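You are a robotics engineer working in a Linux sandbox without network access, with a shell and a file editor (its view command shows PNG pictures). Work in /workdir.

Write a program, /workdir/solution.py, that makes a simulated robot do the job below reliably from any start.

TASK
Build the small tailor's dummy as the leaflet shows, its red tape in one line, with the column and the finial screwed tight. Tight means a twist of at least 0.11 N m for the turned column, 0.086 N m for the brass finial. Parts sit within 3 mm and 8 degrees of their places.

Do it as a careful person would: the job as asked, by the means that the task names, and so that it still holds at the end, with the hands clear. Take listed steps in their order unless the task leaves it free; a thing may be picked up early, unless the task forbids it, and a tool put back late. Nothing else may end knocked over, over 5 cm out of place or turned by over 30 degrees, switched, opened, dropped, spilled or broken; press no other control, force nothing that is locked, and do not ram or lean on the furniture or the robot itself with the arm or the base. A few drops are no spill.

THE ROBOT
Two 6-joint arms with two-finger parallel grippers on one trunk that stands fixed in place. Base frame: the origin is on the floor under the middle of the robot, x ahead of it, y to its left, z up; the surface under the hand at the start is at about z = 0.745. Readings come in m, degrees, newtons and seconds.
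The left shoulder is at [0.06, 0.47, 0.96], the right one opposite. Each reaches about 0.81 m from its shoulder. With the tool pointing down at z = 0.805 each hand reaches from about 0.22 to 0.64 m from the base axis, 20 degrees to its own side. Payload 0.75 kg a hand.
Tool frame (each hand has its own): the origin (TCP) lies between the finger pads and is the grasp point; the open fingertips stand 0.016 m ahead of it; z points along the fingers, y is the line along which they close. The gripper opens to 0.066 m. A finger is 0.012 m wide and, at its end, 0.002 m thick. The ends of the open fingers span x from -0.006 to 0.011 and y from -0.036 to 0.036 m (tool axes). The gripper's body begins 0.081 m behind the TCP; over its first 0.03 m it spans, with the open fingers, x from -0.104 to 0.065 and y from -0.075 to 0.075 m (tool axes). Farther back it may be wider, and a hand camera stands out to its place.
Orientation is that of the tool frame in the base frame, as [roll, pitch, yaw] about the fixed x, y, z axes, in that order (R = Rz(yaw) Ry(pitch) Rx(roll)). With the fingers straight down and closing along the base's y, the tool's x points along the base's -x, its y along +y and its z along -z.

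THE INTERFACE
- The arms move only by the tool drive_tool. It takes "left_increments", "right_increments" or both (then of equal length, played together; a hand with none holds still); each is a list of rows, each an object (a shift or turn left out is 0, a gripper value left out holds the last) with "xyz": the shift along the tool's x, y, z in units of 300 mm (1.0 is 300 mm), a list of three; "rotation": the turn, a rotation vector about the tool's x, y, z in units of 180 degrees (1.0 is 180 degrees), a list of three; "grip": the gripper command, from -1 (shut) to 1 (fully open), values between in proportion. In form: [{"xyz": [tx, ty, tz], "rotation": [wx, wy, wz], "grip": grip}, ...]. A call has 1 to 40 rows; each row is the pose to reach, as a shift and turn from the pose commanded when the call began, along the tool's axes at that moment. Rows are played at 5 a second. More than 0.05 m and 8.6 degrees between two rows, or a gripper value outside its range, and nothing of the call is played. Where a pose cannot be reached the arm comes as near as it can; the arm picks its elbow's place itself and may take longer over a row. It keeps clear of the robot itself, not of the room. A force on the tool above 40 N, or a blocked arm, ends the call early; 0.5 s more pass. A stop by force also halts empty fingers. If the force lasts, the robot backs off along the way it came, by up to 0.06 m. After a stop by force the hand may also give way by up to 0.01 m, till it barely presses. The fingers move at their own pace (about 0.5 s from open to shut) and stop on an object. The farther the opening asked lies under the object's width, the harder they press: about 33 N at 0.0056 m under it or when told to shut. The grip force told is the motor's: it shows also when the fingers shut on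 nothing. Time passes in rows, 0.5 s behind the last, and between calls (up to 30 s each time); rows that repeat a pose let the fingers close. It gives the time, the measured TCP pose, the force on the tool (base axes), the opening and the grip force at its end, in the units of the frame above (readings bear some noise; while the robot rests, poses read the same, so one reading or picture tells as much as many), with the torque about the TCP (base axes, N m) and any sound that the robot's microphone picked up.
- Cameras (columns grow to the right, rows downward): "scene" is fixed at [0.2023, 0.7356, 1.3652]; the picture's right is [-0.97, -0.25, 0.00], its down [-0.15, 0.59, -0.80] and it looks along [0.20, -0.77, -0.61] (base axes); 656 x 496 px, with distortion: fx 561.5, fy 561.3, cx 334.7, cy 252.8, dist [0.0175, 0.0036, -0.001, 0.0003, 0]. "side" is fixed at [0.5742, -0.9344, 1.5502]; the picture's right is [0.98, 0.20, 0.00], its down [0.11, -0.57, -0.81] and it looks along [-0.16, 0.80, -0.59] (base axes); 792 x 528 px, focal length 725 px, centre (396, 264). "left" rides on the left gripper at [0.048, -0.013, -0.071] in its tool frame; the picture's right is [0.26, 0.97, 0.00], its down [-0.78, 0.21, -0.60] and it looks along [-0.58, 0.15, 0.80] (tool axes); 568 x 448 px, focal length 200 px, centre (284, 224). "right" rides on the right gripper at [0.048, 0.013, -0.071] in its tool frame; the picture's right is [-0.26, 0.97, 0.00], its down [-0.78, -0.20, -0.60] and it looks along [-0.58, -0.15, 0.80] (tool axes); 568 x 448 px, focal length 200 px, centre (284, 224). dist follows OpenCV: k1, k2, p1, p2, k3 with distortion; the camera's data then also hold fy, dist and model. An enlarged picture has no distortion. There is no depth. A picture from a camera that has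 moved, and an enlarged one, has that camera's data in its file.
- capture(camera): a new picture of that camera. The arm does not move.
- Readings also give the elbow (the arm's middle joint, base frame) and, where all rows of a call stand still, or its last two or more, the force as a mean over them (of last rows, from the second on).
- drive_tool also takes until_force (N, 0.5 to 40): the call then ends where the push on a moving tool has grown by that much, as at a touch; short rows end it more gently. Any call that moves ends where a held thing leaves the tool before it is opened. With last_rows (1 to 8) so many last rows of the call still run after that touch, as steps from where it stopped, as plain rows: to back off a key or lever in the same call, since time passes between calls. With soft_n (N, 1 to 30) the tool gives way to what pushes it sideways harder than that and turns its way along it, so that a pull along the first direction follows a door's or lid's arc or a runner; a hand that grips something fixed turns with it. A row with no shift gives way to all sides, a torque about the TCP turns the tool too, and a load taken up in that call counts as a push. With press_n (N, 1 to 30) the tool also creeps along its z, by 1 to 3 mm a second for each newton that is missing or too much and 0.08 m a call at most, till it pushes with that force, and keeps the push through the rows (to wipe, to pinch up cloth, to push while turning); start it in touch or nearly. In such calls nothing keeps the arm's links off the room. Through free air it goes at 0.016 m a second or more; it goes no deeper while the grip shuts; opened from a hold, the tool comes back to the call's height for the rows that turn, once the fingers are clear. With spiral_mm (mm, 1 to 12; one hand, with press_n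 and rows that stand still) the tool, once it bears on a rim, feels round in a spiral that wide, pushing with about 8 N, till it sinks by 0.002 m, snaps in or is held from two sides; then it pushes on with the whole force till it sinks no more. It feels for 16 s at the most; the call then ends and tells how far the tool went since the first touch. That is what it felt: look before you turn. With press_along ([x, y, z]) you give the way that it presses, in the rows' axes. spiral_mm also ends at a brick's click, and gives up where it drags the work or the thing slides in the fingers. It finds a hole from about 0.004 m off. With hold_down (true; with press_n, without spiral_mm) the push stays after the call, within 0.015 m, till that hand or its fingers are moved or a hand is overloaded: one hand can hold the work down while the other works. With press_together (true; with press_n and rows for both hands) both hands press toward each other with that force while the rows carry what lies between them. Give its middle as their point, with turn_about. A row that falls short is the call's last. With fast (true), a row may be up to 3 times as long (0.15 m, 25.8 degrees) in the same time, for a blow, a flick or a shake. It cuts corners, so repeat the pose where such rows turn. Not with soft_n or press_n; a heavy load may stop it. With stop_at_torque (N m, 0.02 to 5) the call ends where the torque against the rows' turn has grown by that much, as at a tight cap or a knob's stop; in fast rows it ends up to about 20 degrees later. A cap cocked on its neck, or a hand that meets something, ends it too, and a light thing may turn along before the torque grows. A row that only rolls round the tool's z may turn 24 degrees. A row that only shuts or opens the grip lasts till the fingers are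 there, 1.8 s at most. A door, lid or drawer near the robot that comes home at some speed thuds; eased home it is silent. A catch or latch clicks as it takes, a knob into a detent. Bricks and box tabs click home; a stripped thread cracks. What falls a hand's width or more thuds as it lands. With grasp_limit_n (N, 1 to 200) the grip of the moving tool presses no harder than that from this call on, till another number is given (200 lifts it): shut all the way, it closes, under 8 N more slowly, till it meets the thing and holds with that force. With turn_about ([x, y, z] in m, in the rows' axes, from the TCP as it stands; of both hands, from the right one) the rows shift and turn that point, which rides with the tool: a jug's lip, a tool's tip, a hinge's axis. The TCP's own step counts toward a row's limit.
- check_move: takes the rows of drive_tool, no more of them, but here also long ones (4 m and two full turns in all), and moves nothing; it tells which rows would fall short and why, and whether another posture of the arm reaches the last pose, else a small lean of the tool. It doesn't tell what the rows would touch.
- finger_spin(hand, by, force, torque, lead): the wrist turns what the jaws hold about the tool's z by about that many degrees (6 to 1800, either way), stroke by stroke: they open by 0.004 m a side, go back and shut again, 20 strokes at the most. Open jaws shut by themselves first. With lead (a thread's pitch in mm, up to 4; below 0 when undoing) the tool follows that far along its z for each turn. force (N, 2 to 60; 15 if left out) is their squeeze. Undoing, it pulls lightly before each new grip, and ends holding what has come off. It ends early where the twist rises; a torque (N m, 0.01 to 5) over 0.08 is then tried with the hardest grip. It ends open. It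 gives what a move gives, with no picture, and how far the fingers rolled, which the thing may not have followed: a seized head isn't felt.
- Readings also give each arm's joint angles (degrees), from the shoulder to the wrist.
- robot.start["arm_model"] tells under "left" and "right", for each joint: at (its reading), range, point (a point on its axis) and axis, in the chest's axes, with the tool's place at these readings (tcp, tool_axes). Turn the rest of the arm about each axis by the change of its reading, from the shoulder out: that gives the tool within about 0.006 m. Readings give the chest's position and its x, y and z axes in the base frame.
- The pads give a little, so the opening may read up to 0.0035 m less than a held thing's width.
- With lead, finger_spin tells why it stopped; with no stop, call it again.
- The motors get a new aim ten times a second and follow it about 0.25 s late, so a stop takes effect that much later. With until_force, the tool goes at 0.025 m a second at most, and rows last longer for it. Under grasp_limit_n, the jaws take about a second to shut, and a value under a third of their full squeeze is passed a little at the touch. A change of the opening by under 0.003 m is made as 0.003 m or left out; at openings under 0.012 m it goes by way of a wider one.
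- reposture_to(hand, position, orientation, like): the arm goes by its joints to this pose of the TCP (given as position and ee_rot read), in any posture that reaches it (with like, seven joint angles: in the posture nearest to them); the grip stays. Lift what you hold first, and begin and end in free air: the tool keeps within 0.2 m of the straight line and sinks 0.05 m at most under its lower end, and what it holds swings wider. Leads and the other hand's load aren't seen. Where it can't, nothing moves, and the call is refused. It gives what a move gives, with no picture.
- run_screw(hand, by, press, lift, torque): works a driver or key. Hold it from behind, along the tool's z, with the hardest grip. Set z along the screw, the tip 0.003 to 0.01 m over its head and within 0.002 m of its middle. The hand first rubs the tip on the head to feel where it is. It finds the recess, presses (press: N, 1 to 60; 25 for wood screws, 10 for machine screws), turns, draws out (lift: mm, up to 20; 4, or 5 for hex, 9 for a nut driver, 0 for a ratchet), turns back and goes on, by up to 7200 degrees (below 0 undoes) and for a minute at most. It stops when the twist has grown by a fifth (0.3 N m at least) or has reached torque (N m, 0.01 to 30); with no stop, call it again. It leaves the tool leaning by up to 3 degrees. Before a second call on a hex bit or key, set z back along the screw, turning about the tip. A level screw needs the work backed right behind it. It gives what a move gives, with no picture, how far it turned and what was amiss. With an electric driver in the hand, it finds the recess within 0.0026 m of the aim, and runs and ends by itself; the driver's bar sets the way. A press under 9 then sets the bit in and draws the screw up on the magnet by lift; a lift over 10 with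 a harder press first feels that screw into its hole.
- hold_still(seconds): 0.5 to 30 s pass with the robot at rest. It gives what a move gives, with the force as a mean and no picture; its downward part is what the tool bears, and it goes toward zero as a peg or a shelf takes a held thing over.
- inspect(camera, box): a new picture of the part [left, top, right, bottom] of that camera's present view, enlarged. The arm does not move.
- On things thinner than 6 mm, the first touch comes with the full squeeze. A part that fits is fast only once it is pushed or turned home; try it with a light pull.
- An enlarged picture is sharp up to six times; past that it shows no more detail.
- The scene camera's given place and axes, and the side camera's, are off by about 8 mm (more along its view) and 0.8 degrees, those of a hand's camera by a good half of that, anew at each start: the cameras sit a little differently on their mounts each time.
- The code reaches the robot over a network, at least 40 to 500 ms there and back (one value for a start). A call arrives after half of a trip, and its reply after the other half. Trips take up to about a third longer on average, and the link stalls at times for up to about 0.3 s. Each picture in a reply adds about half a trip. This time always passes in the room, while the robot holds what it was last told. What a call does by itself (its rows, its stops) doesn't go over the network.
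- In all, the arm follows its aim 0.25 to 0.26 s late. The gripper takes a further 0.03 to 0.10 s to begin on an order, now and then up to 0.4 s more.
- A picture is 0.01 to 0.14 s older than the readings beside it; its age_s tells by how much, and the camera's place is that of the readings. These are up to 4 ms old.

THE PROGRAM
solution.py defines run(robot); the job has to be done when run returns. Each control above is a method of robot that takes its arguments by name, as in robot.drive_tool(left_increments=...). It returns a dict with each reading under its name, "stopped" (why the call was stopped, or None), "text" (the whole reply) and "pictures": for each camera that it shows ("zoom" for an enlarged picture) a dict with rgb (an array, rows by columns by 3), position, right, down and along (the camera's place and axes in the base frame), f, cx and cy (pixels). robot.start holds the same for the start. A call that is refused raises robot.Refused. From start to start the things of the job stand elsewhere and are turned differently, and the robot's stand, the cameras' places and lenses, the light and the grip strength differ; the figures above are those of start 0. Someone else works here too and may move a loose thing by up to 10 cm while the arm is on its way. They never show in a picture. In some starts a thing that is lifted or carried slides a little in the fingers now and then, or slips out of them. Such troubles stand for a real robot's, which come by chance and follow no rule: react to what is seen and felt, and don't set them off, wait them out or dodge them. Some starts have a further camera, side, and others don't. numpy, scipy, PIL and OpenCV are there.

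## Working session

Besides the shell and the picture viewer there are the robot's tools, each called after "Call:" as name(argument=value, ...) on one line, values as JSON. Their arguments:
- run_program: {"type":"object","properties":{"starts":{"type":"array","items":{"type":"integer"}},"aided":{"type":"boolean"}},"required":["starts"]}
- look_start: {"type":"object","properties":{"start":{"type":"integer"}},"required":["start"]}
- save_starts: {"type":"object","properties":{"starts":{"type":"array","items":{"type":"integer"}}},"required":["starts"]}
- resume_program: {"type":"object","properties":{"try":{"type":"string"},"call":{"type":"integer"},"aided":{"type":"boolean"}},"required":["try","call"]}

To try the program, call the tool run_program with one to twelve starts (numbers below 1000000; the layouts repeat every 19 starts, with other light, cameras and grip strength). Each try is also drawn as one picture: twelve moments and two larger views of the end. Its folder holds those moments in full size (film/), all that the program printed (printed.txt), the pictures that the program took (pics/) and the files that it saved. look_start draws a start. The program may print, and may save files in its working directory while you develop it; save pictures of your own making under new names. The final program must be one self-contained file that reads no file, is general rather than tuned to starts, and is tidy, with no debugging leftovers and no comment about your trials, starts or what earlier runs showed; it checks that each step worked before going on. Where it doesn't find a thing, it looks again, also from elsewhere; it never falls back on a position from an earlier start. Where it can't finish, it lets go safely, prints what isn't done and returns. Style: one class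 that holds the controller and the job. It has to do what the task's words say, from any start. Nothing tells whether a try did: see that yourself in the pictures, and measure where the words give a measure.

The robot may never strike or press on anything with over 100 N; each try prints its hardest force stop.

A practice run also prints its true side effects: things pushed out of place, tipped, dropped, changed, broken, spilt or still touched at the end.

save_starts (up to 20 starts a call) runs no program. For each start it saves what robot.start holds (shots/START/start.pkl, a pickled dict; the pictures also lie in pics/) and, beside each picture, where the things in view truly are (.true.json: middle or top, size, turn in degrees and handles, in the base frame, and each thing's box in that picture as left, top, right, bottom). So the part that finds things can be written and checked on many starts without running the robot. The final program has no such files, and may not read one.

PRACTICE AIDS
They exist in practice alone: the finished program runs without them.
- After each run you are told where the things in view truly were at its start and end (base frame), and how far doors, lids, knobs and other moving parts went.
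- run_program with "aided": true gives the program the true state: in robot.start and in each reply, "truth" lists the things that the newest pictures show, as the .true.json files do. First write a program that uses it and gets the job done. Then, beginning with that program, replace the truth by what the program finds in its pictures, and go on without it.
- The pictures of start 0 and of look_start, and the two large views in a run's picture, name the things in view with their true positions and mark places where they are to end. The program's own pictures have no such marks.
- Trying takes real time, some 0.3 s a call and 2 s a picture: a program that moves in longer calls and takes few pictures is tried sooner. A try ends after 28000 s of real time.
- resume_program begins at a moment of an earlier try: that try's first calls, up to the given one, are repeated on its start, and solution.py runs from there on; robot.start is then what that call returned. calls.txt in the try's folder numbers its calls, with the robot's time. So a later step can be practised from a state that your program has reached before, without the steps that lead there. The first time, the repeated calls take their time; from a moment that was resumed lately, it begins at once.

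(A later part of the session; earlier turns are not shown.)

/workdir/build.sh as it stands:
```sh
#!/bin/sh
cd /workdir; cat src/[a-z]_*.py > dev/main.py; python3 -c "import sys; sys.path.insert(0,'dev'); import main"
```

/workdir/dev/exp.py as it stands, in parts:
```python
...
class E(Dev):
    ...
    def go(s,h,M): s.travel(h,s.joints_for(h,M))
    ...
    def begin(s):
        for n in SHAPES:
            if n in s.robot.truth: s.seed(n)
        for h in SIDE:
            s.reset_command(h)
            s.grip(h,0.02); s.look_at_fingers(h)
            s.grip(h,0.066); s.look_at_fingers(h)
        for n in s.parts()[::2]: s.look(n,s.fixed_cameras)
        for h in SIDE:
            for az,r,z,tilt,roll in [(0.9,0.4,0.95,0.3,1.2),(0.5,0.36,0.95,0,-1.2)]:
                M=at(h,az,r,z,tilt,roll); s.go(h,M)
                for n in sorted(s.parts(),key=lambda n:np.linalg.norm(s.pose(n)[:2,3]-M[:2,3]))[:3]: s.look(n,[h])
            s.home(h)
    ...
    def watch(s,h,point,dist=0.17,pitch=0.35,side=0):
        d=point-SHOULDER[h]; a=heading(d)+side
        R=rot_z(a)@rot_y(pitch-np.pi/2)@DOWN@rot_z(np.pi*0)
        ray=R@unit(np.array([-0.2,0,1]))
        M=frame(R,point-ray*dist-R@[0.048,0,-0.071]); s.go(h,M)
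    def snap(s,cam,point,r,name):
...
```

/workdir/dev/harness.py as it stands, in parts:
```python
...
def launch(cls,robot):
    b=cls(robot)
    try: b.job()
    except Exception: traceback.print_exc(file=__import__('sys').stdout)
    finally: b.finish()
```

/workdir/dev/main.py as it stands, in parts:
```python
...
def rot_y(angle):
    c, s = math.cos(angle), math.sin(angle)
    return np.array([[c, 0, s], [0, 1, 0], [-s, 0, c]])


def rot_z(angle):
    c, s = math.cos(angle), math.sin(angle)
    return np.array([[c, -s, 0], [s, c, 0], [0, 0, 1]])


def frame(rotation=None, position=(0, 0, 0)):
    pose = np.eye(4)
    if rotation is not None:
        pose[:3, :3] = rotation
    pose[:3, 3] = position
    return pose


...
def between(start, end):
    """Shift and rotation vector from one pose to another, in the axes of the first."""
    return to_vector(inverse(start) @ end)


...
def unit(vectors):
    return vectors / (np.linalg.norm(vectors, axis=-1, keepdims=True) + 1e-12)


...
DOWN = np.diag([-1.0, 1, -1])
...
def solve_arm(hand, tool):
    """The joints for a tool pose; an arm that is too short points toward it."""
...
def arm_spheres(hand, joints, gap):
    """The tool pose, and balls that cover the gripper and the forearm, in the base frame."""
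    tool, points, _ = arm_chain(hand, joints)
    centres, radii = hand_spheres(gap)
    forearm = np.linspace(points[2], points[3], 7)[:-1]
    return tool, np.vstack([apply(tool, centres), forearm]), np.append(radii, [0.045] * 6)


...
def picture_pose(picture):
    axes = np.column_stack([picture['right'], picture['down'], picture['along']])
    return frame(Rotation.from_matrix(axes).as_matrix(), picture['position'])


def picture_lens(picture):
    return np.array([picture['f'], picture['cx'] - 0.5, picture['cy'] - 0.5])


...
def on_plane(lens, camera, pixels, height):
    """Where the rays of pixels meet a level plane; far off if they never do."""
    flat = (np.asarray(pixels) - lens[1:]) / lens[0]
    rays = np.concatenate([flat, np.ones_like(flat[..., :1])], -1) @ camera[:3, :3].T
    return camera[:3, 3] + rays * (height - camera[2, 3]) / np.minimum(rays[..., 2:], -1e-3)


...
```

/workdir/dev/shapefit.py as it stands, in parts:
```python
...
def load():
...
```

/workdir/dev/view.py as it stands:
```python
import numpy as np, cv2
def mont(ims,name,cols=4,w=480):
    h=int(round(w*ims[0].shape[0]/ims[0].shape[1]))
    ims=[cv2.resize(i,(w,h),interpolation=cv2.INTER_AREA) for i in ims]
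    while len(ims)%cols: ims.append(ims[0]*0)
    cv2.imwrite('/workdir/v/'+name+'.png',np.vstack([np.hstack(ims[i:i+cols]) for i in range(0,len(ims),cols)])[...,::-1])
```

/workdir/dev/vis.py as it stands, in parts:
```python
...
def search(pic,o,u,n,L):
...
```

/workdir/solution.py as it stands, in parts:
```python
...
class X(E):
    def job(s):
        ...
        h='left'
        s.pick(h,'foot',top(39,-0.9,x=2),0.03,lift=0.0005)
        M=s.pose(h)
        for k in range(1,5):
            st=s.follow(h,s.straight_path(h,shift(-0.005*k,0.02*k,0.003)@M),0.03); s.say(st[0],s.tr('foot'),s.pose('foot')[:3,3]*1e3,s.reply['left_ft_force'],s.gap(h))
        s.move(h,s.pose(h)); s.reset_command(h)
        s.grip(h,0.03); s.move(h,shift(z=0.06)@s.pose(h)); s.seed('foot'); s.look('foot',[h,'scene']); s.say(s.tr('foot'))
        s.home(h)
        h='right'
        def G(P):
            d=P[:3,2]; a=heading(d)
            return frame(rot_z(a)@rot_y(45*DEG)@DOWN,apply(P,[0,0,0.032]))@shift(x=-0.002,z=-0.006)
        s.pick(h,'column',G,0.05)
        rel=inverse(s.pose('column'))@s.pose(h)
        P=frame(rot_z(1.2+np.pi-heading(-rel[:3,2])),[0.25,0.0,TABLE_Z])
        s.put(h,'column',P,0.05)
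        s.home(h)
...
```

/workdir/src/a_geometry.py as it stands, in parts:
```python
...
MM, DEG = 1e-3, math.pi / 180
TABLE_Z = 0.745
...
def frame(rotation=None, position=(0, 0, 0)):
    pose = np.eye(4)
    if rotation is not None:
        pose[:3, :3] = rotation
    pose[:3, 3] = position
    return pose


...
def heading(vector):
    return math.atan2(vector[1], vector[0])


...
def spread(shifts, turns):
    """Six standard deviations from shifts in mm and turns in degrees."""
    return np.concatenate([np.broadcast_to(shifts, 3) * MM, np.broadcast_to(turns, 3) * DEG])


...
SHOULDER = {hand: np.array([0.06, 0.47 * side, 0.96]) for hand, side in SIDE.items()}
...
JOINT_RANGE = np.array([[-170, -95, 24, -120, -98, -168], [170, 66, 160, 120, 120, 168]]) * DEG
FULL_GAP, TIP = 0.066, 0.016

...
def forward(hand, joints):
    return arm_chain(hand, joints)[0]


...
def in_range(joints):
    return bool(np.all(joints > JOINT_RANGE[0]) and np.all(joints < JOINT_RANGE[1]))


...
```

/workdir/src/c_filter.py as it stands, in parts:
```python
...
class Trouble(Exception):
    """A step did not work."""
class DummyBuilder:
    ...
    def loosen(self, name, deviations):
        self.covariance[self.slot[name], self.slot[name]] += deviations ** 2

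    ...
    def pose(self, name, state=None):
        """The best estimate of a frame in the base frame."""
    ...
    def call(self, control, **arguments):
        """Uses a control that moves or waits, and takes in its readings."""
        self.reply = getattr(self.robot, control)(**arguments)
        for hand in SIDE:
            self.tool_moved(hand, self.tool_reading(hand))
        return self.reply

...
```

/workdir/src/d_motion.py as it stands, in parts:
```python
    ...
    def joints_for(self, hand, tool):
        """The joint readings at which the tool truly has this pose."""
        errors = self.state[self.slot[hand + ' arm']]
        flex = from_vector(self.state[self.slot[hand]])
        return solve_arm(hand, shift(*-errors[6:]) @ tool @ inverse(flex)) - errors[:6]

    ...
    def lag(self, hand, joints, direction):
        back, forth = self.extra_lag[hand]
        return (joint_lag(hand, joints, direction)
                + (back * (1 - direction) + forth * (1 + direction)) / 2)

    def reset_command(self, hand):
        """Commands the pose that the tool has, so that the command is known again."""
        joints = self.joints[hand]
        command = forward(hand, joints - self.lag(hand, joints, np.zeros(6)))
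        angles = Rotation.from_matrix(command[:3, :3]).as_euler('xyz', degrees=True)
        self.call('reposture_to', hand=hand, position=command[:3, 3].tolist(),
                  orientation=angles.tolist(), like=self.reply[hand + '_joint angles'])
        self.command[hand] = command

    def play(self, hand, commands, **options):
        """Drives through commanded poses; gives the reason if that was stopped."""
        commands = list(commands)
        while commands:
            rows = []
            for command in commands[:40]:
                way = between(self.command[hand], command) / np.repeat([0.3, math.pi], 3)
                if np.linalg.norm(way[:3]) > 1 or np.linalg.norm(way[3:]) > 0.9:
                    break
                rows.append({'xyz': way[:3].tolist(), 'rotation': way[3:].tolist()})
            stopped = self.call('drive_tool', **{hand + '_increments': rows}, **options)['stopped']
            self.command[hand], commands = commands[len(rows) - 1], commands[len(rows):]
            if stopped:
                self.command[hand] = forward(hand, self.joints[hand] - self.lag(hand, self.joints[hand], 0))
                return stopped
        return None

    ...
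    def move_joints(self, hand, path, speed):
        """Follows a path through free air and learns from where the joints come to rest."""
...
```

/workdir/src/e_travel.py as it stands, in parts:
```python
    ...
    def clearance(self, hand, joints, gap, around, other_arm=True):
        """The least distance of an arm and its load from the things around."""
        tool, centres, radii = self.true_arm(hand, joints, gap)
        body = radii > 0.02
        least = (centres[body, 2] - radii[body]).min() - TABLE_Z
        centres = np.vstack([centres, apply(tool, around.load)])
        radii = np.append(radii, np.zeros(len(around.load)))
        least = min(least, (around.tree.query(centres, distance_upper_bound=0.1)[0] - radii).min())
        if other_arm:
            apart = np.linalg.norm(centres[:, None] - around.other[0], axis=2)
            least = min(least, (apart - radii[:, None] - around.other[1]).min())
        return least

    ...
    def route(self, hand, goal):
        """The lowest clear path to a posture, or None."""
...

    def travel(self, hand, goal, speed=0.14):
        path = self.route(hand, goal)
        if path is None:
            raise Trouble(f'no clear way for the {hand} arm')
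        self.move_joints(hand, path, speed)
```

```bash
cd /workdir; python3 - <<'E'
s=open('src/d_motion.py').read()
a=s.index("    def reset_command"); b=s.index("    def play")
s=s[:a]+'''    def reposture(self, hand, joints):
        """Goes to a posture close by, by the joints; that also makes the command known again."""
        joints = joints - self.lag(hand, joints, 0)
        command = forward(hand, joints)
        angles = Rotation.from_matrix(command[:3, :3]).as_euler('xyz', degrees=True)
        self.call('reposture_to', hand=hand, position=command[:3, 3].tolist(),
                  orientation=angles.tolist(), like=np.insert(joints / DEG, 2, 0).tolist())
        self.command[hand] = command

'''+s[b:]
s=s.replace("""            stopped = self.call('drive_tool', **{hand + '_increments': rows}, **options)['stopped']
""","""            reply = self.call('drive_tool', **{hand + '_increments': rows}, **options)
            stopped = reply['stopped'] or ('out of reach' in reply['text'] and 'out of reach')
""")
open('src/d_motion.py','w').write(s)
s=open('src/e_travel.py').read()
a=s.index("    def travel")
s=s[:a]+'''    def travel(self, hand, goal, speed=0.14):
        """Goes to a posture by a clear path; the straight wrist is crossed by the joints."""
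        self.reposture(hand, self.joints[hand])
        path, leg = self.route(hand, goal), []
        if path is None:
            raise Trouble(f'no clear way for the {hand} arm')
        for start, end in zip([self.joints[hand], *path], path):
            if start[4] * end[4] < 0:
                before, after = np.clip((start[4] + np.array([-1, 1]) * np.sign(start[4]) * WRIST_BEND)
                                        / (start[4] - end[4]), 0, 1)
                self.move_joints(hand, [*leg, start + (end - start) * before], speed)
                self.reposture(hand, start + (end - start) * after)
                leg = []
            leg.append(end)
        self.move_joints(hand, leg, speed)

'''
open('src/e_travel.py','w').write(s)
s=open('src/a_geometry.py').read()
s=s.replace("FULL_GAP, TIP","WRIST_BEND = 12 * DEG\nFULL_GAP, TIP")
s=s.replace("""    return bool(np.all(joints > JOINT_RANGE[0]) and np.all(joints < JOINT_RANGE[1]))""",'''    """Whether a posture keeps off the joints' stops and off the straight wrist."""
    return bool(np.all((joints > JOINT_RANGE[0]) & (joints < JOINT_RANGE[1]))
                and abs(joints[4]) > WRIST_BEND)''')
open('src/a_geometry.py','w').write(s)
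s=open('dev/exp.py').read()
s=s.replace("s.reset_command(h)","s.reposture(h,s.joints[h])")
s=s.replace("M=frame(R,point-ray*dist-R@[0.048,0,-0.071]); s.go(h,M)","M=frame(R,point-ray*dist-R@[0.048,0,-0.071]); print('watch',s.joints_for(h,M)/DEG); s.go(h,M)")
open('dev/exp.py','w').write(s)
s=open('solution.py').read()
a=s.index("        # foot"); b=s.index("        h='right'")
s=s[:a]+s[b:]
open('solution.py','w').write(s)
E
./build.sh
```

```text
(no output)
```

Call:
run_program(starts=[0], aided=true)

```text
start 0: the program ran to its end; ended at 96 s after 67 calls; force stops 0; side effects: df column is still touched; picture: runs/012_start0/film.png
truly, at the start (base frame, m): dummy foot middle [0.315, 0.116, 0.76], turned -161.0 degrees; brass collar middle [0.348, -0.06, 0.75], turned -157.0 degrees; hip block middle [0.524, 0.104, 0.772], turned 91.0 degrees; waist block middle [0.582, 0.282, 0.77], turned 42.0 degrees; chest block middle [0.441, -0.068, 0.768], turned -179.0 degrees; shoulder block middle [0.437, 0.257, 0.771], turned -163.0 degrees; neck block middle [0.587, -0.198, 0.764], turned 20.0 degrees; neck disc middle [0.331, 0.334, 0.75], turned 170.0 degrees; turned column middle [0.331, -0.236, 0.761], turned 11.0 degrees; brass finial middle [0.448, 0.018, 0.759], turned -146.0 degrees
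truly, at the end (base frame, m): dummy foot middle [0.315, 0.116, 0.76], turned -161.0 degrees; brass collar middle [0.348, -0.06, 0.75], turned -157.0 degrees; hip block middle [0.524, 0.104, 0.772], turned 91.0 degrees; waist block middle [0.582, 0.282, 0.77], turned 42.0 degrees; chest block middle [0.441, -0.068, 0.768], turned -179.0 degrees; shoulder block middle [0.437, 0.257, 0.771], turned -163.0 degrees; neck block middle [0.587, -0.198, 0.764], turned 20.0 degrees; neck disc middle [0.331, 0.334, 0.75], turned 170.0 degrees; turned column middle [0.253, -0.002, 0.803], turned -112.0 degrees; brass finial middle [0.448, 0.018, 0.759], turned -146.0 degrees
[55 t77] gripped column 0.0255 32.4 column [0.331, -0.236, 0.761] yaw 5.0 tilt 93
[59 t79] lifted ['right'] 0.0255 [-0.3  0.7 -0.2  0.   0.4] column [0.331, -0.236, 0.8] yaw 3.0 tilt 93 [25.2  0.  27.1]
Traceback (most recent call last):
  File "/workdir/dev/harness.py", line 53, in launch
    try: b.job()
         ~~~~~^^
  File "solution.py", line 13, in job
    s.put(h,'column',P,0.05)
    ~~~~~^^^^^^^^^^^^^^^^^^^
  File "/workdir/dev/exp.py", line 38, in put
    s.move(h,s.tool_for(h,n,shift(z=0.006)@P)); s.move(h,s.tool_for(h,n,shift(z=-0.001)@P),0.015)
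    ~~~~~~^^^^^^^^^^^^^^^^^^^^^^^^^^^^^^^^^^^^
  File "/workdir/dev/main.py", line 839, in move
    self.move_joints(hand, self.straight_path(hand, tool), speed)
    ~~~~~~~~~~~~~~~~^^^^^^^^^^^^^^^^^^^^^^^^^^^^^^^^^^^^^^^^^^^^^
  File "/workdir/dev/main.py", line 827, in move_joints
    raise Trouble(f'the {hand} arm was stopped: {stopped}')
main.Trouble: the right arm was stopped: out of reach
```

```bash
cd /workdir; sed -i 's/rot_y(45\*DEG)@DOWN,apply(P,\[0,0,0.032\])/rot_y(33*DEG)@DOWN,apply(P,[0,0,0.032])/' solution.py; grep -n "rot_y(33" solution.py
```

```text
9:            return frame(rot_z(a)@rot_y(33*DEG)@DOWN,apply(P,[0,0,0.032]))@shift(x=-0.002,z=-0.006)
```

Call:
run_program(starts=[0], aided=true)

```text
start 0: the program ran to its end; ended at 93 s after 66 calls; force stops 0; side effects: df column is still touched; picture: runs/013_start0/film.png
truly, at the start (base frame, m): dummy foot middle [0.315, 0.116, 0.76], turned -161.0 degrees; brass collar middle [0.348, -0.06, 0.75], turned -157.0 degrees; hip block middle [0.524, 0.104, 0.772], turned 91.0 degrees; waist block middle [0.582, 0.282, 0.77], turned 42.0 degrees; chest block middle [0.441, -0.068, 0.768], turned -179.0 degrees; shoulder block middle [0.437, 0.257, 0.771], turned -163.0 degrees; neck block middle [0.587, -0.198, 0.764], turned 20.0 degrees; neck disc middle [0.331, 0.334, 0.75], turned 170.0 degrees; turned column middle [0.331, -0.236, 0.761], turned 11.0 degrees; brass finial middle [0.448, 0.018, 0.759], turned -146.0 degrees
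truly, at the end (base frame, m): dummy foot middle [0.315, 0.116, 0.76], turned -161.0 degrees; brass collar middle [0.348, -0.06, 0.75], turned -157.0 degrees; hip block middle [0.524, 0.104, 0.772], turned 91.0 degrees; waist block middle [0.582, 0.282, 0.77], turned 42.0 degrees; chest block middle [0.441, -0.068, 0.768], turned -179.0 degrees; shoulder block middle [0.437, 0.257, 0.771], turned -163.0 degrees; neck block middle [0.587, -0.198, 0.764], turned 20.0 degrees; neck disc middle [0.331, 0.334, 0.75], turned 170.0 degrees; turned column middle [0.251, -0.001, 0.819], turned -113.0 degrees; brass finial middle [0.448, 0.018, 0.759], turned -146.0 degrees
[54 t76] gripped column 0.0255 32.8 column [0.331, -0.237, 0.761] yaw 12.0 tilt 93
[58 t79] lifted ['right'] 0.0255 [-0.9  0.6  0.2  0.  -0.1] column [0.332, -0.236, 0.8] yaw 12.0 tilt 93 [28.7  0.1 22. ]
Traceback (most recent call last):
  File "/workdir/dev/harness.py", line 53, in launch
    try: b.job()
         ~~~~~^^
  File "solution.py", line 13, in job
    s.put(h,'column',P,0.05)
    ~~~~~^^^^^^^^^^^^^^^^^^^
  File "/workdir/dev/exp.py", line 38, in put
    s.move(h,s.tool_for(h,n,shift(z=0.006)@P)); s.move(h,s.tool_for(h,n,shift(z=-0.001)@P),0.015)
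    ~~~~~~^^^^^^^^^^^^^^^^^^^^^^^^^^^^^^^^^^^^
  File "/workdir/dev/main.py", line 839, in move
    self.move_joints(hand, self.straight_path(hand, tool), speed)
    ~~~~~~~~~~~~~~~~^^^^^^^^^^^^^^^^^^^^^^^^^^^^^^^^^^^^^^^^^^^^^
  File "/workdir/dev/main.py", line 827, in move_joints
    raise Trouble(f'the {hand} arm was stopped: {stopped}')
main.Trouble: the right arm was stopped: out of reach
```

```bash
cd /workdir; grep -E '^([0-9]+ |right_position|right_ee_rot|right_joint a|right hand)' runs/013_start0/texts.txt | tail -26 | cut -c1-260;  grep -E '^(right_joint a|right hand)' runs/012_start0/texts.txt | tail -4 | cut -c1-260
```

```text
57 inspect {'camera': 'scene', 'box': [344, 134, 453, 217]}
58 inspect {'camera': 'side', 'box': [253, 347, 385, 435]}
59 reposture_to {'hand': 'right', 'position': [0.3331160470927211, -0.23677220127863194, 0.8160558142396113], 'orientation': [179.41689571597584, -32.878822872942315, -167.75163381504007], 'like': [33.82056791919999, 35.21062236198175, 0.0, 93.29003384789836, 
right_position: [0.3295, -0.2396, 0.8077]
right_ee_rot: [-179.8, -34.0, -168.1]
right_joint angles: [33.9, 36.5, 0.0, 93.5, 12.0, 82.4, 16.8]
60 drive_tool {'right_increments': 17}
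right_position: [0.318, -0.0647, 0.8423]
right_ee_rot: [175.1, 32.7, -131.2]
right_joint angles: [57.4, 20.0, 0.0, 114.8, 1.3, 12.2, 5.9]
61 reposture_to {'hand': 'right', 'position': [0.2751592309431203, -0.013097494909232593, 0.8883139603498474], 'orientation': [178.2523104680256, 54.04336480693727, -116.76501217341891], 'like': [64.4966766298812, 16.80294965010794, 0.0, 121.59396558427098, -3
right_position: [0.2749, -0.0175, 0.872]
right_ee_rot: [178.2, 51.7, -117.0]
right_joint angles: [64.2, 18.5, 0.0, 121.6, -4.2, -11.8, 4.8]
62 drive_tool {'right_increments': 6}
right_position: [0.2538, -0.0052, 0.8183]
right_ee_rot: [-179.7, 58.9, -111.2]
right_joint angles: [66.8, 29.8, 0.0, 124.2, -2.7, -32.8, 1.1]
63 inspect {'camera': 'right', 'box': [59, 44, 501, 393]}
64 inspect {'camera': 'scene', 'box': [366, 198, 481, 285]}
65 inspect {'camera': 'side', 'box': [247, 231, 379, 319]}
66 drive_tool {'right_increments': 6}
right_position: [0.2518, -0.006, 0.8076]
right_ee_rot: [-179.7, 58.8, -111.1]
right_joint angles: [67.0, 31.5, 0.0, 124.1, -2.4, -34.4, 1.0]
right hand out of reach, approached as far as the arm can: row 3 (row 3: the arm would meet the robot's body; short by 0.009 m and 0.0 degrees)
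right_joint angles: [66.9, 24.2, 0.0, 120.7, -4.6, -12.0, 2.4]
right_joint angles: [66.9, 26.3, 0.0, 119.3, -4.2, -12.6, 1.1]
right_joint angles: [66.9, 30.7, 0.0, 119.1, -3.2, -16.8, 1.1]
right hand out of reach, approached as far as the arm can: row 5 (row 5: the arm would meet the robot's body; short by 0.007 m and 0.0 degrees)
```

View /workdir/start0/pics/000_side.png

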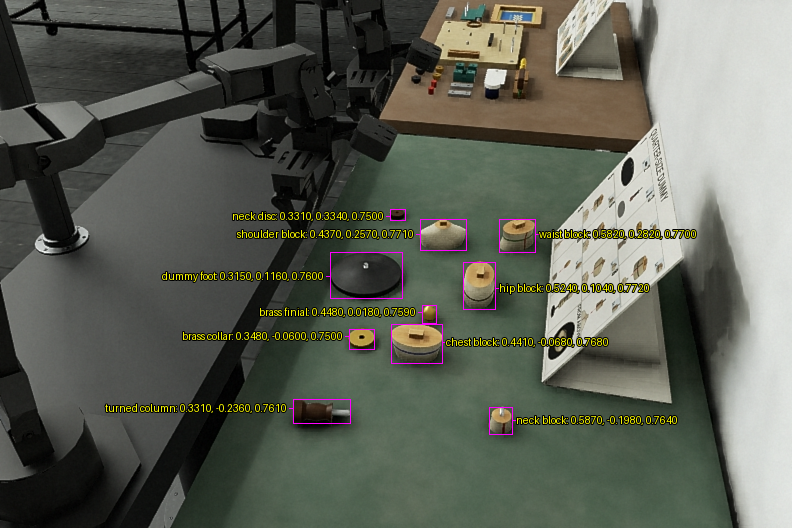

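```bash
cd /workdir; cp solution.py dev/exp_col.py; python3 - <<'E'
import sys; sys.path.insert(0,'dev')
from main import *
import pickle
st=pickle.load(open('shots/0/start.pkl','rb'))
for cam,px in [('scene',[(490,100),(470,300),(452,490)]),('side',[(85,526),(180,360),(260,215),(55,240),(160,526),(330,175)])]:
    p=st['pictures'][cam]
    for z in(0.833,0.745): print(cam,z,np.round(on_plane(picture_lens(p),picture_pose(p),np.array(px,float),z)[:,:2],3).tolist())
E
cat > solution.py <<'E'
import sys,re; sys.path.insert(0,'/workdir/dev')
from exp import *
class X(E):
    def job(s):
        def probe(h,A,B):
            rows=[]
            for M in (A,B):
                w=between(s.command[h],M)/np.repeat([0.3,np.pi],3); rows.append({'xyz':w[:3].tolist(),'rotation':w[3:].tolist()})
            r=s.robot.check_move(**{h+'_increments':rows}); return r
        h='left'; s.reposture(h,s.joints[h])
        def show(tag,A,B):
            r=probe(h,A,B); t=r['text']; m=re.search(r'row 2.*?short by ([\d.]+) m',t)
            if m is None or 'row 1' in t: print(tag,t[:200]); return
            d=B[:3,3]-A[:3,3]; M=frame(B[:3,:3],B[:3,3]-unit(d)*float(m.group(1)))
            tool,c,rad=arm_spheres(h,solve_arm(h,M),0.066)
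            dist=np.hypot(np.maximum(c[:,0]-0.18,0),np.maximum(c[:,2]-0.833,0))-rad
            base=np.hypot(np.hypot(c[:,0]-0.06,c[:,1]-0.47),np.maximum(c[:,2]-0.96,0))-rad
            print(tag,M[:3,3]*1e3,'deck',int(dist.min()*1e3),dist.argmin(),'axis',int(base[:-6].min()*1e3),base[:-6].argmin(),re.search(r'row 2: ([^;]*)',t).group(1))
        print(probe(h,frame(DOWN,[.3,.3,.9]),frame(DOWN,[.3,.3,.9])))
        print(probe(h,frame(DOWN,[.3,.3,.8]),frame(DOWN,[.1,.3,.8])))
        show('down',frame(DOWN,[.1,.2,1.0]),frame(DOWN,[.1,.2,.8]))
        for y in(0.2,0.47):
          for z in(0.765,0.8,0.83):
            for yaw in(0,90,160):
                for tilt in (0,):
                    R=rot_z(-yaw*DEG)@DOWN
                    show((y,z,yaw),frame(R,[.35,y,z]),frame(R,[.1,y,z]))
        for z in(0.765,0.8,0.85):
            for tilt in(40,60):
                R=rot_z(-1.1)@rot_y(-tilt*DEG)@DOWN
                show((z,tilt),frame(R,[.4,-.05,z]),frame(R,[.15,-.05,z]))
def run(robot): launch(X,robot)
E
```

```text
scene 0.833 [[0.168, -0.628], [0.166, 0.118], [0.165, 0.411]]
scene 0.745 [[0.162, -0.854], [0.16, 0.016], [0.159, 0.357]]
side 0.833 [[0.136, -0.524], [0.125, -0.251], [0.103, 0.141], [-0.224, -0.009], [0.219, -0.507], [0.19, 0.314]]
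side 0.745 [[0.082, -0.473], [0.07, -0.167], [0.045, 0.273], [-0.322, 0.105], [0.175, -0.455], [0.143, 0.468]]
```

Call:
run_program(starts=[0])

```text
start 0: the program ran to its end; ended at 11 s after 28 calls; force stops 0; side effects: none; picture: runs/014_start0/film.png
truly, at the start (base frame, m): dummy foot middle [0.315, 0.116, 0.76], turned -161.0 degrees; brass collar middle [0.348, -0.06, 0.75], turned -157.0 degrees; hip block middle [0.524, 0.104, 0.772], turned 91.0 degrees; waist block middle [0.582, 0.282, 0.77], turned 42.0 degrees; chest block middle [0.441, -0.068, 0.768], turned -179.0 degrees; shoulder block middle [0.437, 0.257, 0.771], turned -163.0 degrees; neck block middle [0.587, -0.198, 0.764], turned 20.0 degrees; neck disc middle [0.331, 0.334, 0.75], turned 170.0 degrees; turned column middle [0.331, -0.236, 0.761], turned 11.0 degrees; brass finial middle [0.448, 0.018, 0.759], turned -146.0 degrees
truly, at the end (base frame, m): dummy foot middle [0.315, 0.116, 0.76], turned -161.0 degrees; brass collar middle [0.348, -0.06, 0.75], turned -157.0 degrees; hip block middle [0.524, 0.104, 0.772], turned 91.0 degrees; waist block middle [0.582, 0.282, 0.77], turned 42.0 degrees; chest block middle [0.441, -0.068, 0.768], turned -179.0 degrees; shoulder block middle [0.437, 0.257, 0.771], turned -163.0 degrees; neck block middle [0.587, -0.198, 0.764], turned 20.0 degrees; neck disc middle [0.331, 0.334, 0.75], turned 170.0 degrees; turned column middle [0.331, -0.236, 0.761], turned 11.0 degrees; brass finial middle [0.448, 0.018, 0.759], turned -146.0 degrees
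se from here)", 'pictures': {}}
down [100. 200. 854.] deck 2 0 axis 195 14 the arm would meet the robot's body
(0.2, 0.765, 0) [234. 200. 765.] deck -14 15 axis 251 14 the arm would meet the robot's body
(0.2, 0.765, 90) [240. 200. 765.] deck -17 8 axis 257 15 the arm would meet the robot's body
(0.2, 0.765, 160) [224. 200. 765.] deck 1 8 axis 238 13 the arm would meet the robot's body
(0.2, 0.8, 0) [198. 200. 800.] deck 0 6 axis 231 14 the arm would meet the robot's body
(0.2, 0.8, 90) [236. 200. 800.] deck -9 6 axis 255 15 the arm would meet the robot's body
(0.2, 0.8, 160) [216. 200. 800.] deck 1 6 axis 234 13 the arm would meet the robot's body
(0.2, 0.83, 0) [191. 200. 830.] deck -2 2 axis 227 14 the arm would meet the robot's body
(0.2, 0.83, 90) [221. 200. 830.] deck -8 2 axis 246 15 the arm would meet the robot's body
(0.2, 0.83, 160) [201. 200. 830.] deck -1 2 axis 227 13 the arm would meet the robot's body
(0.47, 0.765, 0) [234. 470. 765.] deck -14 15 axis 97 15 the arm would meet the robot's body
(0.47, 0.765, 90) [248. 470. 765.] deck -9 8 axis 109 13 the arm would meet the robot's body
(0.47, 0.765, 160) [279. 470. 765.] deck 16 10 axis 117 10 the arm would meet the robot's body
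(0.47, 0.8, 0) [229. 470. 800.] deck 19 15 axis 92 15 the arm would meet the robot's body
(0.47, 0.8, 90) [245. 470. 800.] deck 0 6 axis 106 13 the arm would meet the robot's body
(0.47, 0.8, 160) [261. 470. 800.] deck 43 10 axis 100 10 the arm would meet the robot's body
(0.47, 0.83, 0) [208. 470. 830.] deck 14 2 axis 71 15 the arm would meet the robot's body
(0.47, 0.83, 90) [230. 470. 830.] deck 0 4 axis 91 13 the arm would meet the robot's body
(0.47, 0.83, 160) [233. 470. 830.] deck 27 4 axis 72 10 the arm would meet the robot's body
(0.765, 40) [279. -50. 765.] deck -1 13 axis 388 17 the arm would meet the robot's body
(0.765, 60) left hand would fall short: row 1, 2 (row 1: the arm can't take that pose from this posture; short by 0.09 m and 22.0 degrees; no clear posture reaches the last pose from here)
(0.8, 40) [257. -50. 800.] deck -6 8 axis 380 17 the arm would meet the robot's body
(0.8, 60) [287. -50. 800.] deck 0 13 axis 346 17 the arm would meet the robot's body
(0.85, 40) [210. -50. 850.] deck 0 0 axis 369 17 the arm would meet the robot's body
(0.85, 60) left hand would fall short: row 1, 2 (row 1: the arm can't take that pose from this posture; short by 0.047 m and 13.0 degrees; no clear posture reaches the last pose from here; it does with the tool
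```

```bash
cd /workdir; cut -c1-330 $(ls -d runs/* | tail -1)/printed.txt | head -12
```

```text
{'stopped': None, 'text': 'every row is in reach', 'every row is in reach': '', 'pictures': {}}
{'stopped': None, 'text': "left hand would fall short: row 2 (row 2: the arm would meet the robot's body; short by 0.098 m and 0.0 degrees; no clear posture reaches the last pose from here)", 'left hand would fall short': "row 2 (row 2: the arm would meet the robot's body; short by 0.098 m and 0.0 degrees; no clear posture reach
down [100. 200. 854.] deck 2 0 axis 195 14 the arm would meet the robot's body
(0.2, 0.765, 0) [234. 200. 765.] deck -14 15 axis 251 14 the arm would meet the robot's body
(0.2, 0.765, 90) [240. 200. 765.] deck -17 8 axis 257 15 the arm would meet the robot's body
(0.2, 0.765, 160) [224. 200. 765.] deck 1 8 axis 238 13 the arm would meet the robot's body
(0.2, 0.8, 0) [198. 200. 800.] deck 0 6 axis 231 14 the arm would meet the robot's body
(0.2, 0.8, 90) [236. 200. 800.] deck -9 6 axis 255 15 the arm would meet the robot's body
(0.2, 0.8, 160) [216. 200. 800.] deck 1 6 axis 234 13 the arm would meet the robot's body
(0.2, 0.83, 0) [191. 200. 830.] deck -2 2 axis 227 14 the arm would meet the robot's body
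(0.2, 0.83, 90) [221. 200. 830.] deck -8 2 axis 246 15 the arm would meet the robot's body
(0.2, 0.83, 160) [201. 200. 830.] deck -1 2 axis 227 13 the arm would meet the robot's body
```

```bash
cd /workdir; python3 - <<'E'
s=open('src/e_travel.py').read()
s=s.replace("""        least = (centres[body, 2] - radii[body]).min() - TABLE_Z
""","""        least = (centres[body, 2] - radii[body]).min() - TABLE_Z
        least = min(least, (robot_distance(hand, centres[:-6]) - radii[:-6]).min())
""")
open('src/e_travel.py','w').write(s)
s=open('src/a_geometry.py').read()
s=s.rstrip('\n')+'''


def robot_distance(hand, points):
    """How far points are from the robot's deck and from the base of an arm."""
    deck = np.linalg.norm(np.maximum(points[:, [0, 2]] - DECK_EDGE, 0), axis=1)
    offsets = points - SHOULDER[hand]
    base = np.hypot(np.linalg.norm(offsets[:, :2], axis=1), np.maximum(offsets[:, 2], 0))
    return np.minimum(deck, base - 0.1)


'''
s=s.replace("WRIST_BEND = 12","DECK_EDGE = np.array([0.172, 0.833])\nWRIST_BEND = 12")
open('src/a_geometry.py','w').write(s)
s=open('dev/exp_col.py').read()
s=s.replace("rot_z(1.2+np.pi-heading(-rel[:3,2])),[0.25,0.0,TABLE_Z]","rot_z(1.45+np.pi-heading(-rel[:3,2])),[0.29,0.005,TABLE_Z]")
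open('solution.py','w').write(s)
E
./build.sh
```

```text
(no output)
```

Call:
run_program(starts=[0], aided=true)

```text
start 0: the program ran to its end; ended at 133 s after 89 calls; force stops 0; side effects: none; picture: runs/015_start0/film.png
truly, at the start (base frame, m): dummy foot middle [0.315, 0.116, 0.76], turned -161.0 degrees; brass collar middle [0.348, -0.06, 0.75], turned -157.0 degrees; hip block middle [0.524, 0.104, 0.772], turned 91.0 degrees; waist block middle [0.582, 0.282, 0.77], turned 42.0 degrees; chest block middle [0.441, -0.068, 0.768], turned -179.0 degrees; shoulder block middle [0.437, 0.257, 0.771], turned -163.0 degrees; neck block middle [0.587, -0.198, 0.764], turned 20.0 degrees; neck disc middle [0.331, 0.334, 0.75], turned 170.0 degrees; turned column middle [0.331, -0.236, 0.761], turned 11.0 degrees; brass finial middle [0.448, 0.018, 0.759], turned -146.0 degrees
truly, at the end (base frame, m): dummy foot middle [0.315, 0.116, 0.76], turned -161.0 degrees; brass collar middle [0.348, -0.06, 0.75], turned -157.0 degrees; hip block middle [0.524, 0.104, 0.772], turned 91.0 degrees; waist block middle [0.582, 0.282, 0.77], turned 42.0 degrees; chest block middle [0.441, -0.068, 0.768], turned -179.0 degrees; shoulder block middle [0.437, 0.257, 0.771], turned -163.0 degrees; neck block middle [0.587, -0.198, 0.764], turned 20.0 degrees; neck disc middle [0.331, 0.334, 0.75], turned 170.0 degrees; turned column middle [0.289, 0.005, 0.785], turned -98.0 degrees; brass finial middle [0.448, 0.018, 0.759], turned -146.0 degrees; leaflet middle [0.744, 0.104, 0.878], turned -91.0 degrees
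[54 t76] gripped column 0.0255 33.2 column [0.331, -0.237, 0.761] yaw 14.0 tilt 93
[58 t78] lifted ['right'] 0.0255 [-0.5  1.1 -0.1  0.  -0.8] column [0.332, -0.237, 0.8] yaw 19.0 tilt 94 [28.6  0.  22.3]
[72 t100] put ['scene'] [ 0.6  0.5 -0.   0.   0. ] column [0.289, 0.005, 0.785] yaw -98.0 tilt 0
watch [ 66.08  28.02 118.05  -1.15 -25.95   0.18]
Traceback (most recent call last):
  File "/workdir/dev/harness.py", line 53, in launch
    try: b.job()
         ~~~~~^^
  File "solution.py", line 17, in job
    s.pick(h,'column',top(66,-0.9),0.04)
    ~~~~~~^^^^^^^^^^^^^^^^^^^^^^^^^^^^^^
  File "/workdir/dev/exp.py", line 31, in pick
    s.move(h,G(s.pose(n))@shift(z=-0.015)); s.fine(h,G(s.pose(n)))
    ~~~~~~^^^^^^^^^^^^^^^^^^^^^^^^^^^^^^^^
  File "/workdir/dev/main.py", line 848, in move
    self.move_joints(hand, self.straight_path(hand, tool), speed)
    ~~~~~~~~~~~~~~~~^^^^^^^^^^^^^^^^^^^^^^^^^^^^^^^^^^^^^^^^^^^^^
  File "/workdir/dev/main.py", line 836, in move_joints
    raise Trouble(f'the {hand} arm was stopped: {stopped}')
main.Trouble: the left arm was stopped: out of reach
```

```bash
cd /workdir; grep -E 'out of reach' runs/015_start0/texts.txt | cut -c1-260; python3 - <<'E'
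s=open('solution.py').read()
w="        s.watch('right',s.pose('foot')[:3,3]+[0,0,0.04],0.2,0.5)\n"
s=s.replace(w,'')
s=s.replace("        s.loosen('column',spread(1,2))\n",w.replace('0.2,0.5','0.25,0.5')+"        s.loosen('column',spread(1,2))\n")
open('solution.py','w').write(s)
E
```

```text
left hand out of reach, approached as far as the arm can: row 4 (row 4: the arm would meet the other arm; short by 0.006 m and 0.0 degrees)
```

Call:
run_program(starts=[0], aided=true)

```text
start 0: the program ran to its end; ended at 313 s after 129 calls; force stops 0; side effects: none; picture: runs/016_start0/film.png
truly, at the start (base frame, m): dummy foot middle [0.315, 0.116, 0.76], turned -161.0 degrees; brass collar middle [0.348, -0.06, 0.75], turned -157.0 degrees; hip block middle [0.524, 0.104, 0.772], turned 91.0 degrees; waist block middle [0.582, 0.282, 0.77], turned 42.0 degrees; chest block middle [0.441, -0.068, 0.768], turned -179.0 degrees; shoulder block middle [0.437, 0.257, 0.771], turned -163.0 degrees; neck block middle [0.587, -0.198, 0.764], turned 20.0 degrees; neck disc middle [0.331, 0.334, 0.75], turned 170.0 degrees; turned column middle [0.331, -0.236, 0.761], turned 11.0 degrees; brass finial middle [0.448, 0.018, 0.759], turned -146.0 degrees
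truly, at the end (base frame, m): dummy foot middle [0.31, 0.122, 0.76], turned -166.0 degrees; brass collar middle [0.348, -0.06, 0.75], turned -157.0 degrees; hip block middle [0.524, 0.104, 0.772], turned 91.0 degrees; waist block middle [0.582, 0.282, 0.77], turned 42.0 degrees; chest block middle [0.441, -0.068, 0.768], turned -179.0 degrees; shoulder block middle [0.437, 0.257, 0.771], turned -163.0 degrees; neck block middle [0.587, -0.198, 0.764], turned 20.0 degrees; neck disc middle [0.331, 0.334, 0.75], turned 170.0 degrees; turned column middle [0.31, 0.122, 0.808], turned -102.0 degrees; brass finial middle [0.448, 0.018, 0.759], turned -146.0 degrees; leaflet middle [0.744, 0.104, 0.878], turned -91.0 degrees
-149.4]
left_elbow: [0.173, 0.322, 1.2019]
right_position: [0.2516, -0.027, 0.8582]
right_ee_rot: [179.5, 59.4, -113.6]
right_ft_force: [0.2, 0.5, -0.4]
right_mean force: [-0.08, -0.18, 0.1]
right_ft_torque: [0.02, 0.02, -0.01]
right_finger_gap: 0.0502
right_grip_force: 0.2
right_joint angles: [66.4, 20.6, 0.0, 129.5, -0.9, -29.5, 0.7]
right_elbow: [0.1239, -0.322, 1.2201]
chest position: [-0.0, -0.0, 0.96]
chest axes: [[1.0, 0.0, 0.0], [0.0, 1.0, 0.0], [0.0, 0.0, 1.0]]
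fingers rolled: 1050.0
strokes: 7 column [0.311, 0.121, 0.809] yaw -61.0 tilt 0 foot [0.311, 0.121, 0.76] yaw -165.0 tilt 0
[126 t295] t: 294.8
left_position: [0.3075, 0.1255, 0.8114]
left_ee_rot: [-176.9, -2.8, 168.1]
left_ft_force: [0.2, 0.9, -0.7]
left_mean force: [-0.29, 0.74, -0.03]
left_ft_torque: [-0.07, 0.04, 0.0]
left_finger_gap: 0.059
left_grip_force: 0.1
left_joint angles: [52.3, 27.4, 0.0, 101.5, 5.3, 51.4, 37.1]
left_elbow: [0.177, 0.319, 1.1991]
right_position: [0.2515, -0.027, 0.858]
right_ee_rot: [179.6, 59.4, -113.6]
right_ft_force: [-0.9, 0.1, 0.5]
right_mean force: [0.05, -0.03, -0.01]
right_ft_torque: [0.0, -0.02, -0.01]
right_finger_gap: 0.0502
right_grip_force: 0.1
right_joint angles: [66.4, 20.6, 0.0, 129.5, -0.9, -29.5, 0.7]
right_elbow: [0.125, -0.3219, 1.22]
chest position: [-0.0, -0.0, 0.96]
chest axes: [[1.0, 0.0, 0.0], [0.0, 1.0, 0.0], [0.0, 0.0, 1.0]]
fingers rolled: 412.0
strokes: 5
stopped: the twist at the wrist rose to the torque asked for column [0.31, 0.122, 0.808] yaw -102.0 tilt 0 foot [0.31, 0.122, 0.76] yaw -166.0 tilt 0
[128 t312] t: 312.2
left_position: [0.3085, 0.1259, 0.8117]
left_ee_rot: [-176.1, 1.5, 105.0]
left_ft_force: [-0.9, 1.1, 0.4]
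left_mean force: [-0.52, 0.59, 0.07]
left_ft_torque: [-0.03, 0.01, 0.02]
left_finger_gap: 0.0408
left_grip_force: 0.0
left_joint angles: [52.2, 27.4, 0.0, 101.4, 5.3, 51.4, -26.2]
left_elbow: [0.177, 0.319, 1.1991]
right_position: [0.2515, -0.027, 0.858]
right_ee_rot: [179.6, 59.4, -113.6]
right_ft_force: [0.2, -1.2, -0.1]
right_mean force: [0.1, 0.12, 0.01]
right_ft_torque: [0.02, 0.0, 0.0]
right_finger_gap: 0.0502
right_grip_force: 0.0
right_joint angles: [66.4, 20.6, 0.0, 129.5, -0.9, -29.5, 0.7]
right_elbow: [0.125, -0.3219, 1.22]
chest position: [-0.0, -0.0, 0.96]
chest axes: [[1.0, 0.0, 0.0], [0.0, 1.0, 0.0], [0.0, 0.0, 1.0]]
fingers rolled: 63.0
strokes: 2
stopped: the twist at the wrist rose to the torque asked for column [0.31, 0.122, 0.808] yaw -102.0 tilt 0 foot [0.31, 0.122, 0.76] yaw -166.0 tilt 0
```

```bash
cd /workdir; grep -v -E '^(left_(ee|joint|elbow|grip)|right_|chest)' $(ls -d runs/* | tail -1)/printed.txt | cut -c1-330 | head -30
```

```text
[54 t75] gripped column 0.0252 32.9 column [0.331, -0.237, 0.761] yaw -3.0 tilt 93
[58 t78] lifted ['right'] 0.0252 [-0.5  1.8  0.2  0.  -0.1] column [0.331, -0.238, 0.801] yaw -6.0 tilt 93 [30.   0.  21.3]
[72 t100] put ['scene'] [ 0.2 -0.2 -0.   0.   0. ] column [0.291, 0.006, 0.785] yaw -97.0 tilt 0
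[89 t132] gripped column 0.0281 33.2 column [0.289, 0.002, 0.786] yaw -98.0 tilt 1
[93 t135] lifted ['scene', 'side'] 0.0281 [ 0.1  0.3 -1.   0.   0.6] column [0.289, 0.003, 0.826] yaw -97.0 tilt 1 [ 1.4 -0.2 67.1]
watch [ 66.01  20.33 128.95  -1.17 -29.19   0.08]
['scene', 'side']
['left', 'scene', 'side']
[111 t158] [-0.3 -0.8 16.5 -0.2  0.  -0. ] [ 0.53  0.47  0.34  9.96 11.3  72.36] column [0.315, 0.116, 0.824] yaw -98.0 tilt 0
[113 t160] [-0.   0.6 11.2  0.1  0.  -0.4] [ 0.55  0.49  0.37  9.97 11.3  72.36] column [0.314, 0.116, 0.819] yaw -98.0 tilt 0
[116 t164] 0.007 [-0.3 -0.1  7.4 -0.1  0.   0.2] column [0.315, 0.116, 0.815] yaw -97.0 tilt 0 foot [0.315, 0.116, 0.76] yaw -161.0 tilt 0 [ 0.46 -0.55  0.55]
[118 t168] 0.004 [-0.3 -0.6  5.  -0.1  0.2  0.2] column [0.315, 0.116, 0.813] yaw -97.0 tilt 0 foot [0.315, 0.116, 0.76] yaw -161.0 tilt 0 [-0.34 -0.02  5.02]
[120 t171] 0.001 [-0.5 -0.7  5.1 -0.3  0.2  0.2] column [0.315, 0.116, 0.813] yaw -97.0 tilt 0 foot [0.315, 0.116, 0.76] yaw -161.0 tilt 0 [-2.96  4.95  9.27]
[122 t175] -0.002 [-0.5 -0.9  5.  -0.3  0.2  0.2] column [0.315, 0.116, 0.813] yaw -97.0 tilt 0 foot [0.315, 0.116, 0.76] yaw -161.0 tilt 0 [-2.88  5.3  16.55]
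[124 t242] t: 241.9
left_position: [0.306, 0.125, 0.8226]
left_ft_force: [-0.1, -1.2, -0.7]
left_mean force: [0.14, -0.83, -0.42]
left_ft_torque: [0.02, -0.01, 0.01]
left_finger_gap: 0.0442
fingers rolled: 1050.0
strokes: 7 column [0.311, 0.121, 0.809] yaw -61.0 tilt 0 foot [0.311, 0.121, 0.76] yaw -165.0 tilt 0
[126 t295] t: 294.8
left_position: [0.3075, 0.1255, 0.8114]
left_ft_force: [0.2, 0.9, -0.7]
left_mean force: [-0.29, 0.74, -0.03]
left_ft_torque: [-0.07, 0.04, 0.0]
left_finger_gap: 0.059
fingers rolled: 412.0
strokes: 5
```

```bash
cd /workdir; grep -E '^(1[12][0-9] [dfh]|left_position|left_ee_rot|left_ft_torque|left_joint a)' runs/016_start0/texts.txt | tail -62 | awk '/^1[0-9][0-9] /{printf "\n%s %s ", $1,$2; next}{ $1=""; printf "%s", $0}' | cut -c1-200; cd runs/016_start0; python3 -c "
import sys; sys.path.insert(0,'/workdir/dev')
from view import *
mont([cv2.imread(f'a{i}.jpg')[...,::-1] for i in (0,1,2,4)],'a',4,330)"
```

```text
 [0.0, -0.01, -0.05] angles: [52.3, 24.3, 0.0, 97.8, 4.8, 57.6, -1.9]
112 drive_tool  [0.3129, 0.1191, 0.845] [-175.8, 0.1, 128.1] [0.01, -0.01, 0.02] angles: [52.3, 24.9, 0.0, 98.1, 4.9, 57.1, -2.3]
115 drive_tool  [0.3134, 0.1188, 0.8411] [-176.0, 0.2, 128.7] [0.03, 0.01, -0.03] angles: [52.3, 25.2, 0.0, 98.3, 4.9, 56.4, -1.7]
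116 hold_still  [0.3132, 0.1191, 0.8406] [-176.0, 0.1, 128.7] [0.0, 0.06, -0.03] angles: [52.3, 25.3, 0.0, 98.4, 4.8, 56.3, -1.7]
117 drive_tool  [0.3139, 0.1191, 0.8388] [-175.9, 0.4, 128.7] [0.07, -0.1, 0.03] angles: [52.3, 25.4, 0.0, 98.6, 4.9, 55.7, -1.8]
118 hold_still  [0.3139, 0.1191, 0.8388] [-175.9, 0.4, 128.7] [0.06, -0.1, 0.05] angles: [52.3, 25.4, 0.0, 98.6, 4.9, 55.7, -1.9]
119 drive_tool  [0.3139, 0.1189, 0.8388] [-176.0, 0.5, 128.7] [0.08, 0.07, 0.02] angles: [52.3, 25.4, 0.0, 98.6, 4.9, 55.6, -1.9]
120 hold_still  [0.3139, 0.1189, 0.8388] [-176.0, 0.5, 128.6] [-0.03, 0.06, 0.07] angles: [52.3, 25.4, 0.0, 98.6, 4.9, 55.6, -1.9]
121 drive_tool  [0.3141, 0.1189, 0.8387] [-176.0, 0.5, 128.7] [0.15, 0.03, -0.02] angles: [52.3, 25.4, 0.0, 98.6, 4.9, 55.6, -1.9]
122 hold_still  [0.3141, 0.1189, 0.8387] [-175.9, 0.5, 128.7] [0.16, 0.06, -0.06] angles: [52.3, 25.4, 0.0, 98.6, 4.9, 55.6, -1.9]
124 finger_spin  [0.306, 0.125, 0.8226] [177.1, 2.9, -19.2] [0.02, -0.01, 0.01] angles: [52.6, 26.4, 0.0, 100.6, 4.9, 53.9, -149.4]
126 finger_spin  [0.3075, 0.1255, 0.8114] [-176.9, -2.8, 168.1] [-0.07, 0.04, 0.0] angles: [52.3, 27.4, 0.0, 101.5, 5.3, 51.4, 37.1]
128 finger_spin  [0.3085, 0.1259, 0.8117] [-176.1, 1.5, 105.0] [-0.03, 0.01, 0.02] angles: [52.2, 27.4, 0.0, 101.4, 5.3, 51.4, -26.2]
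```

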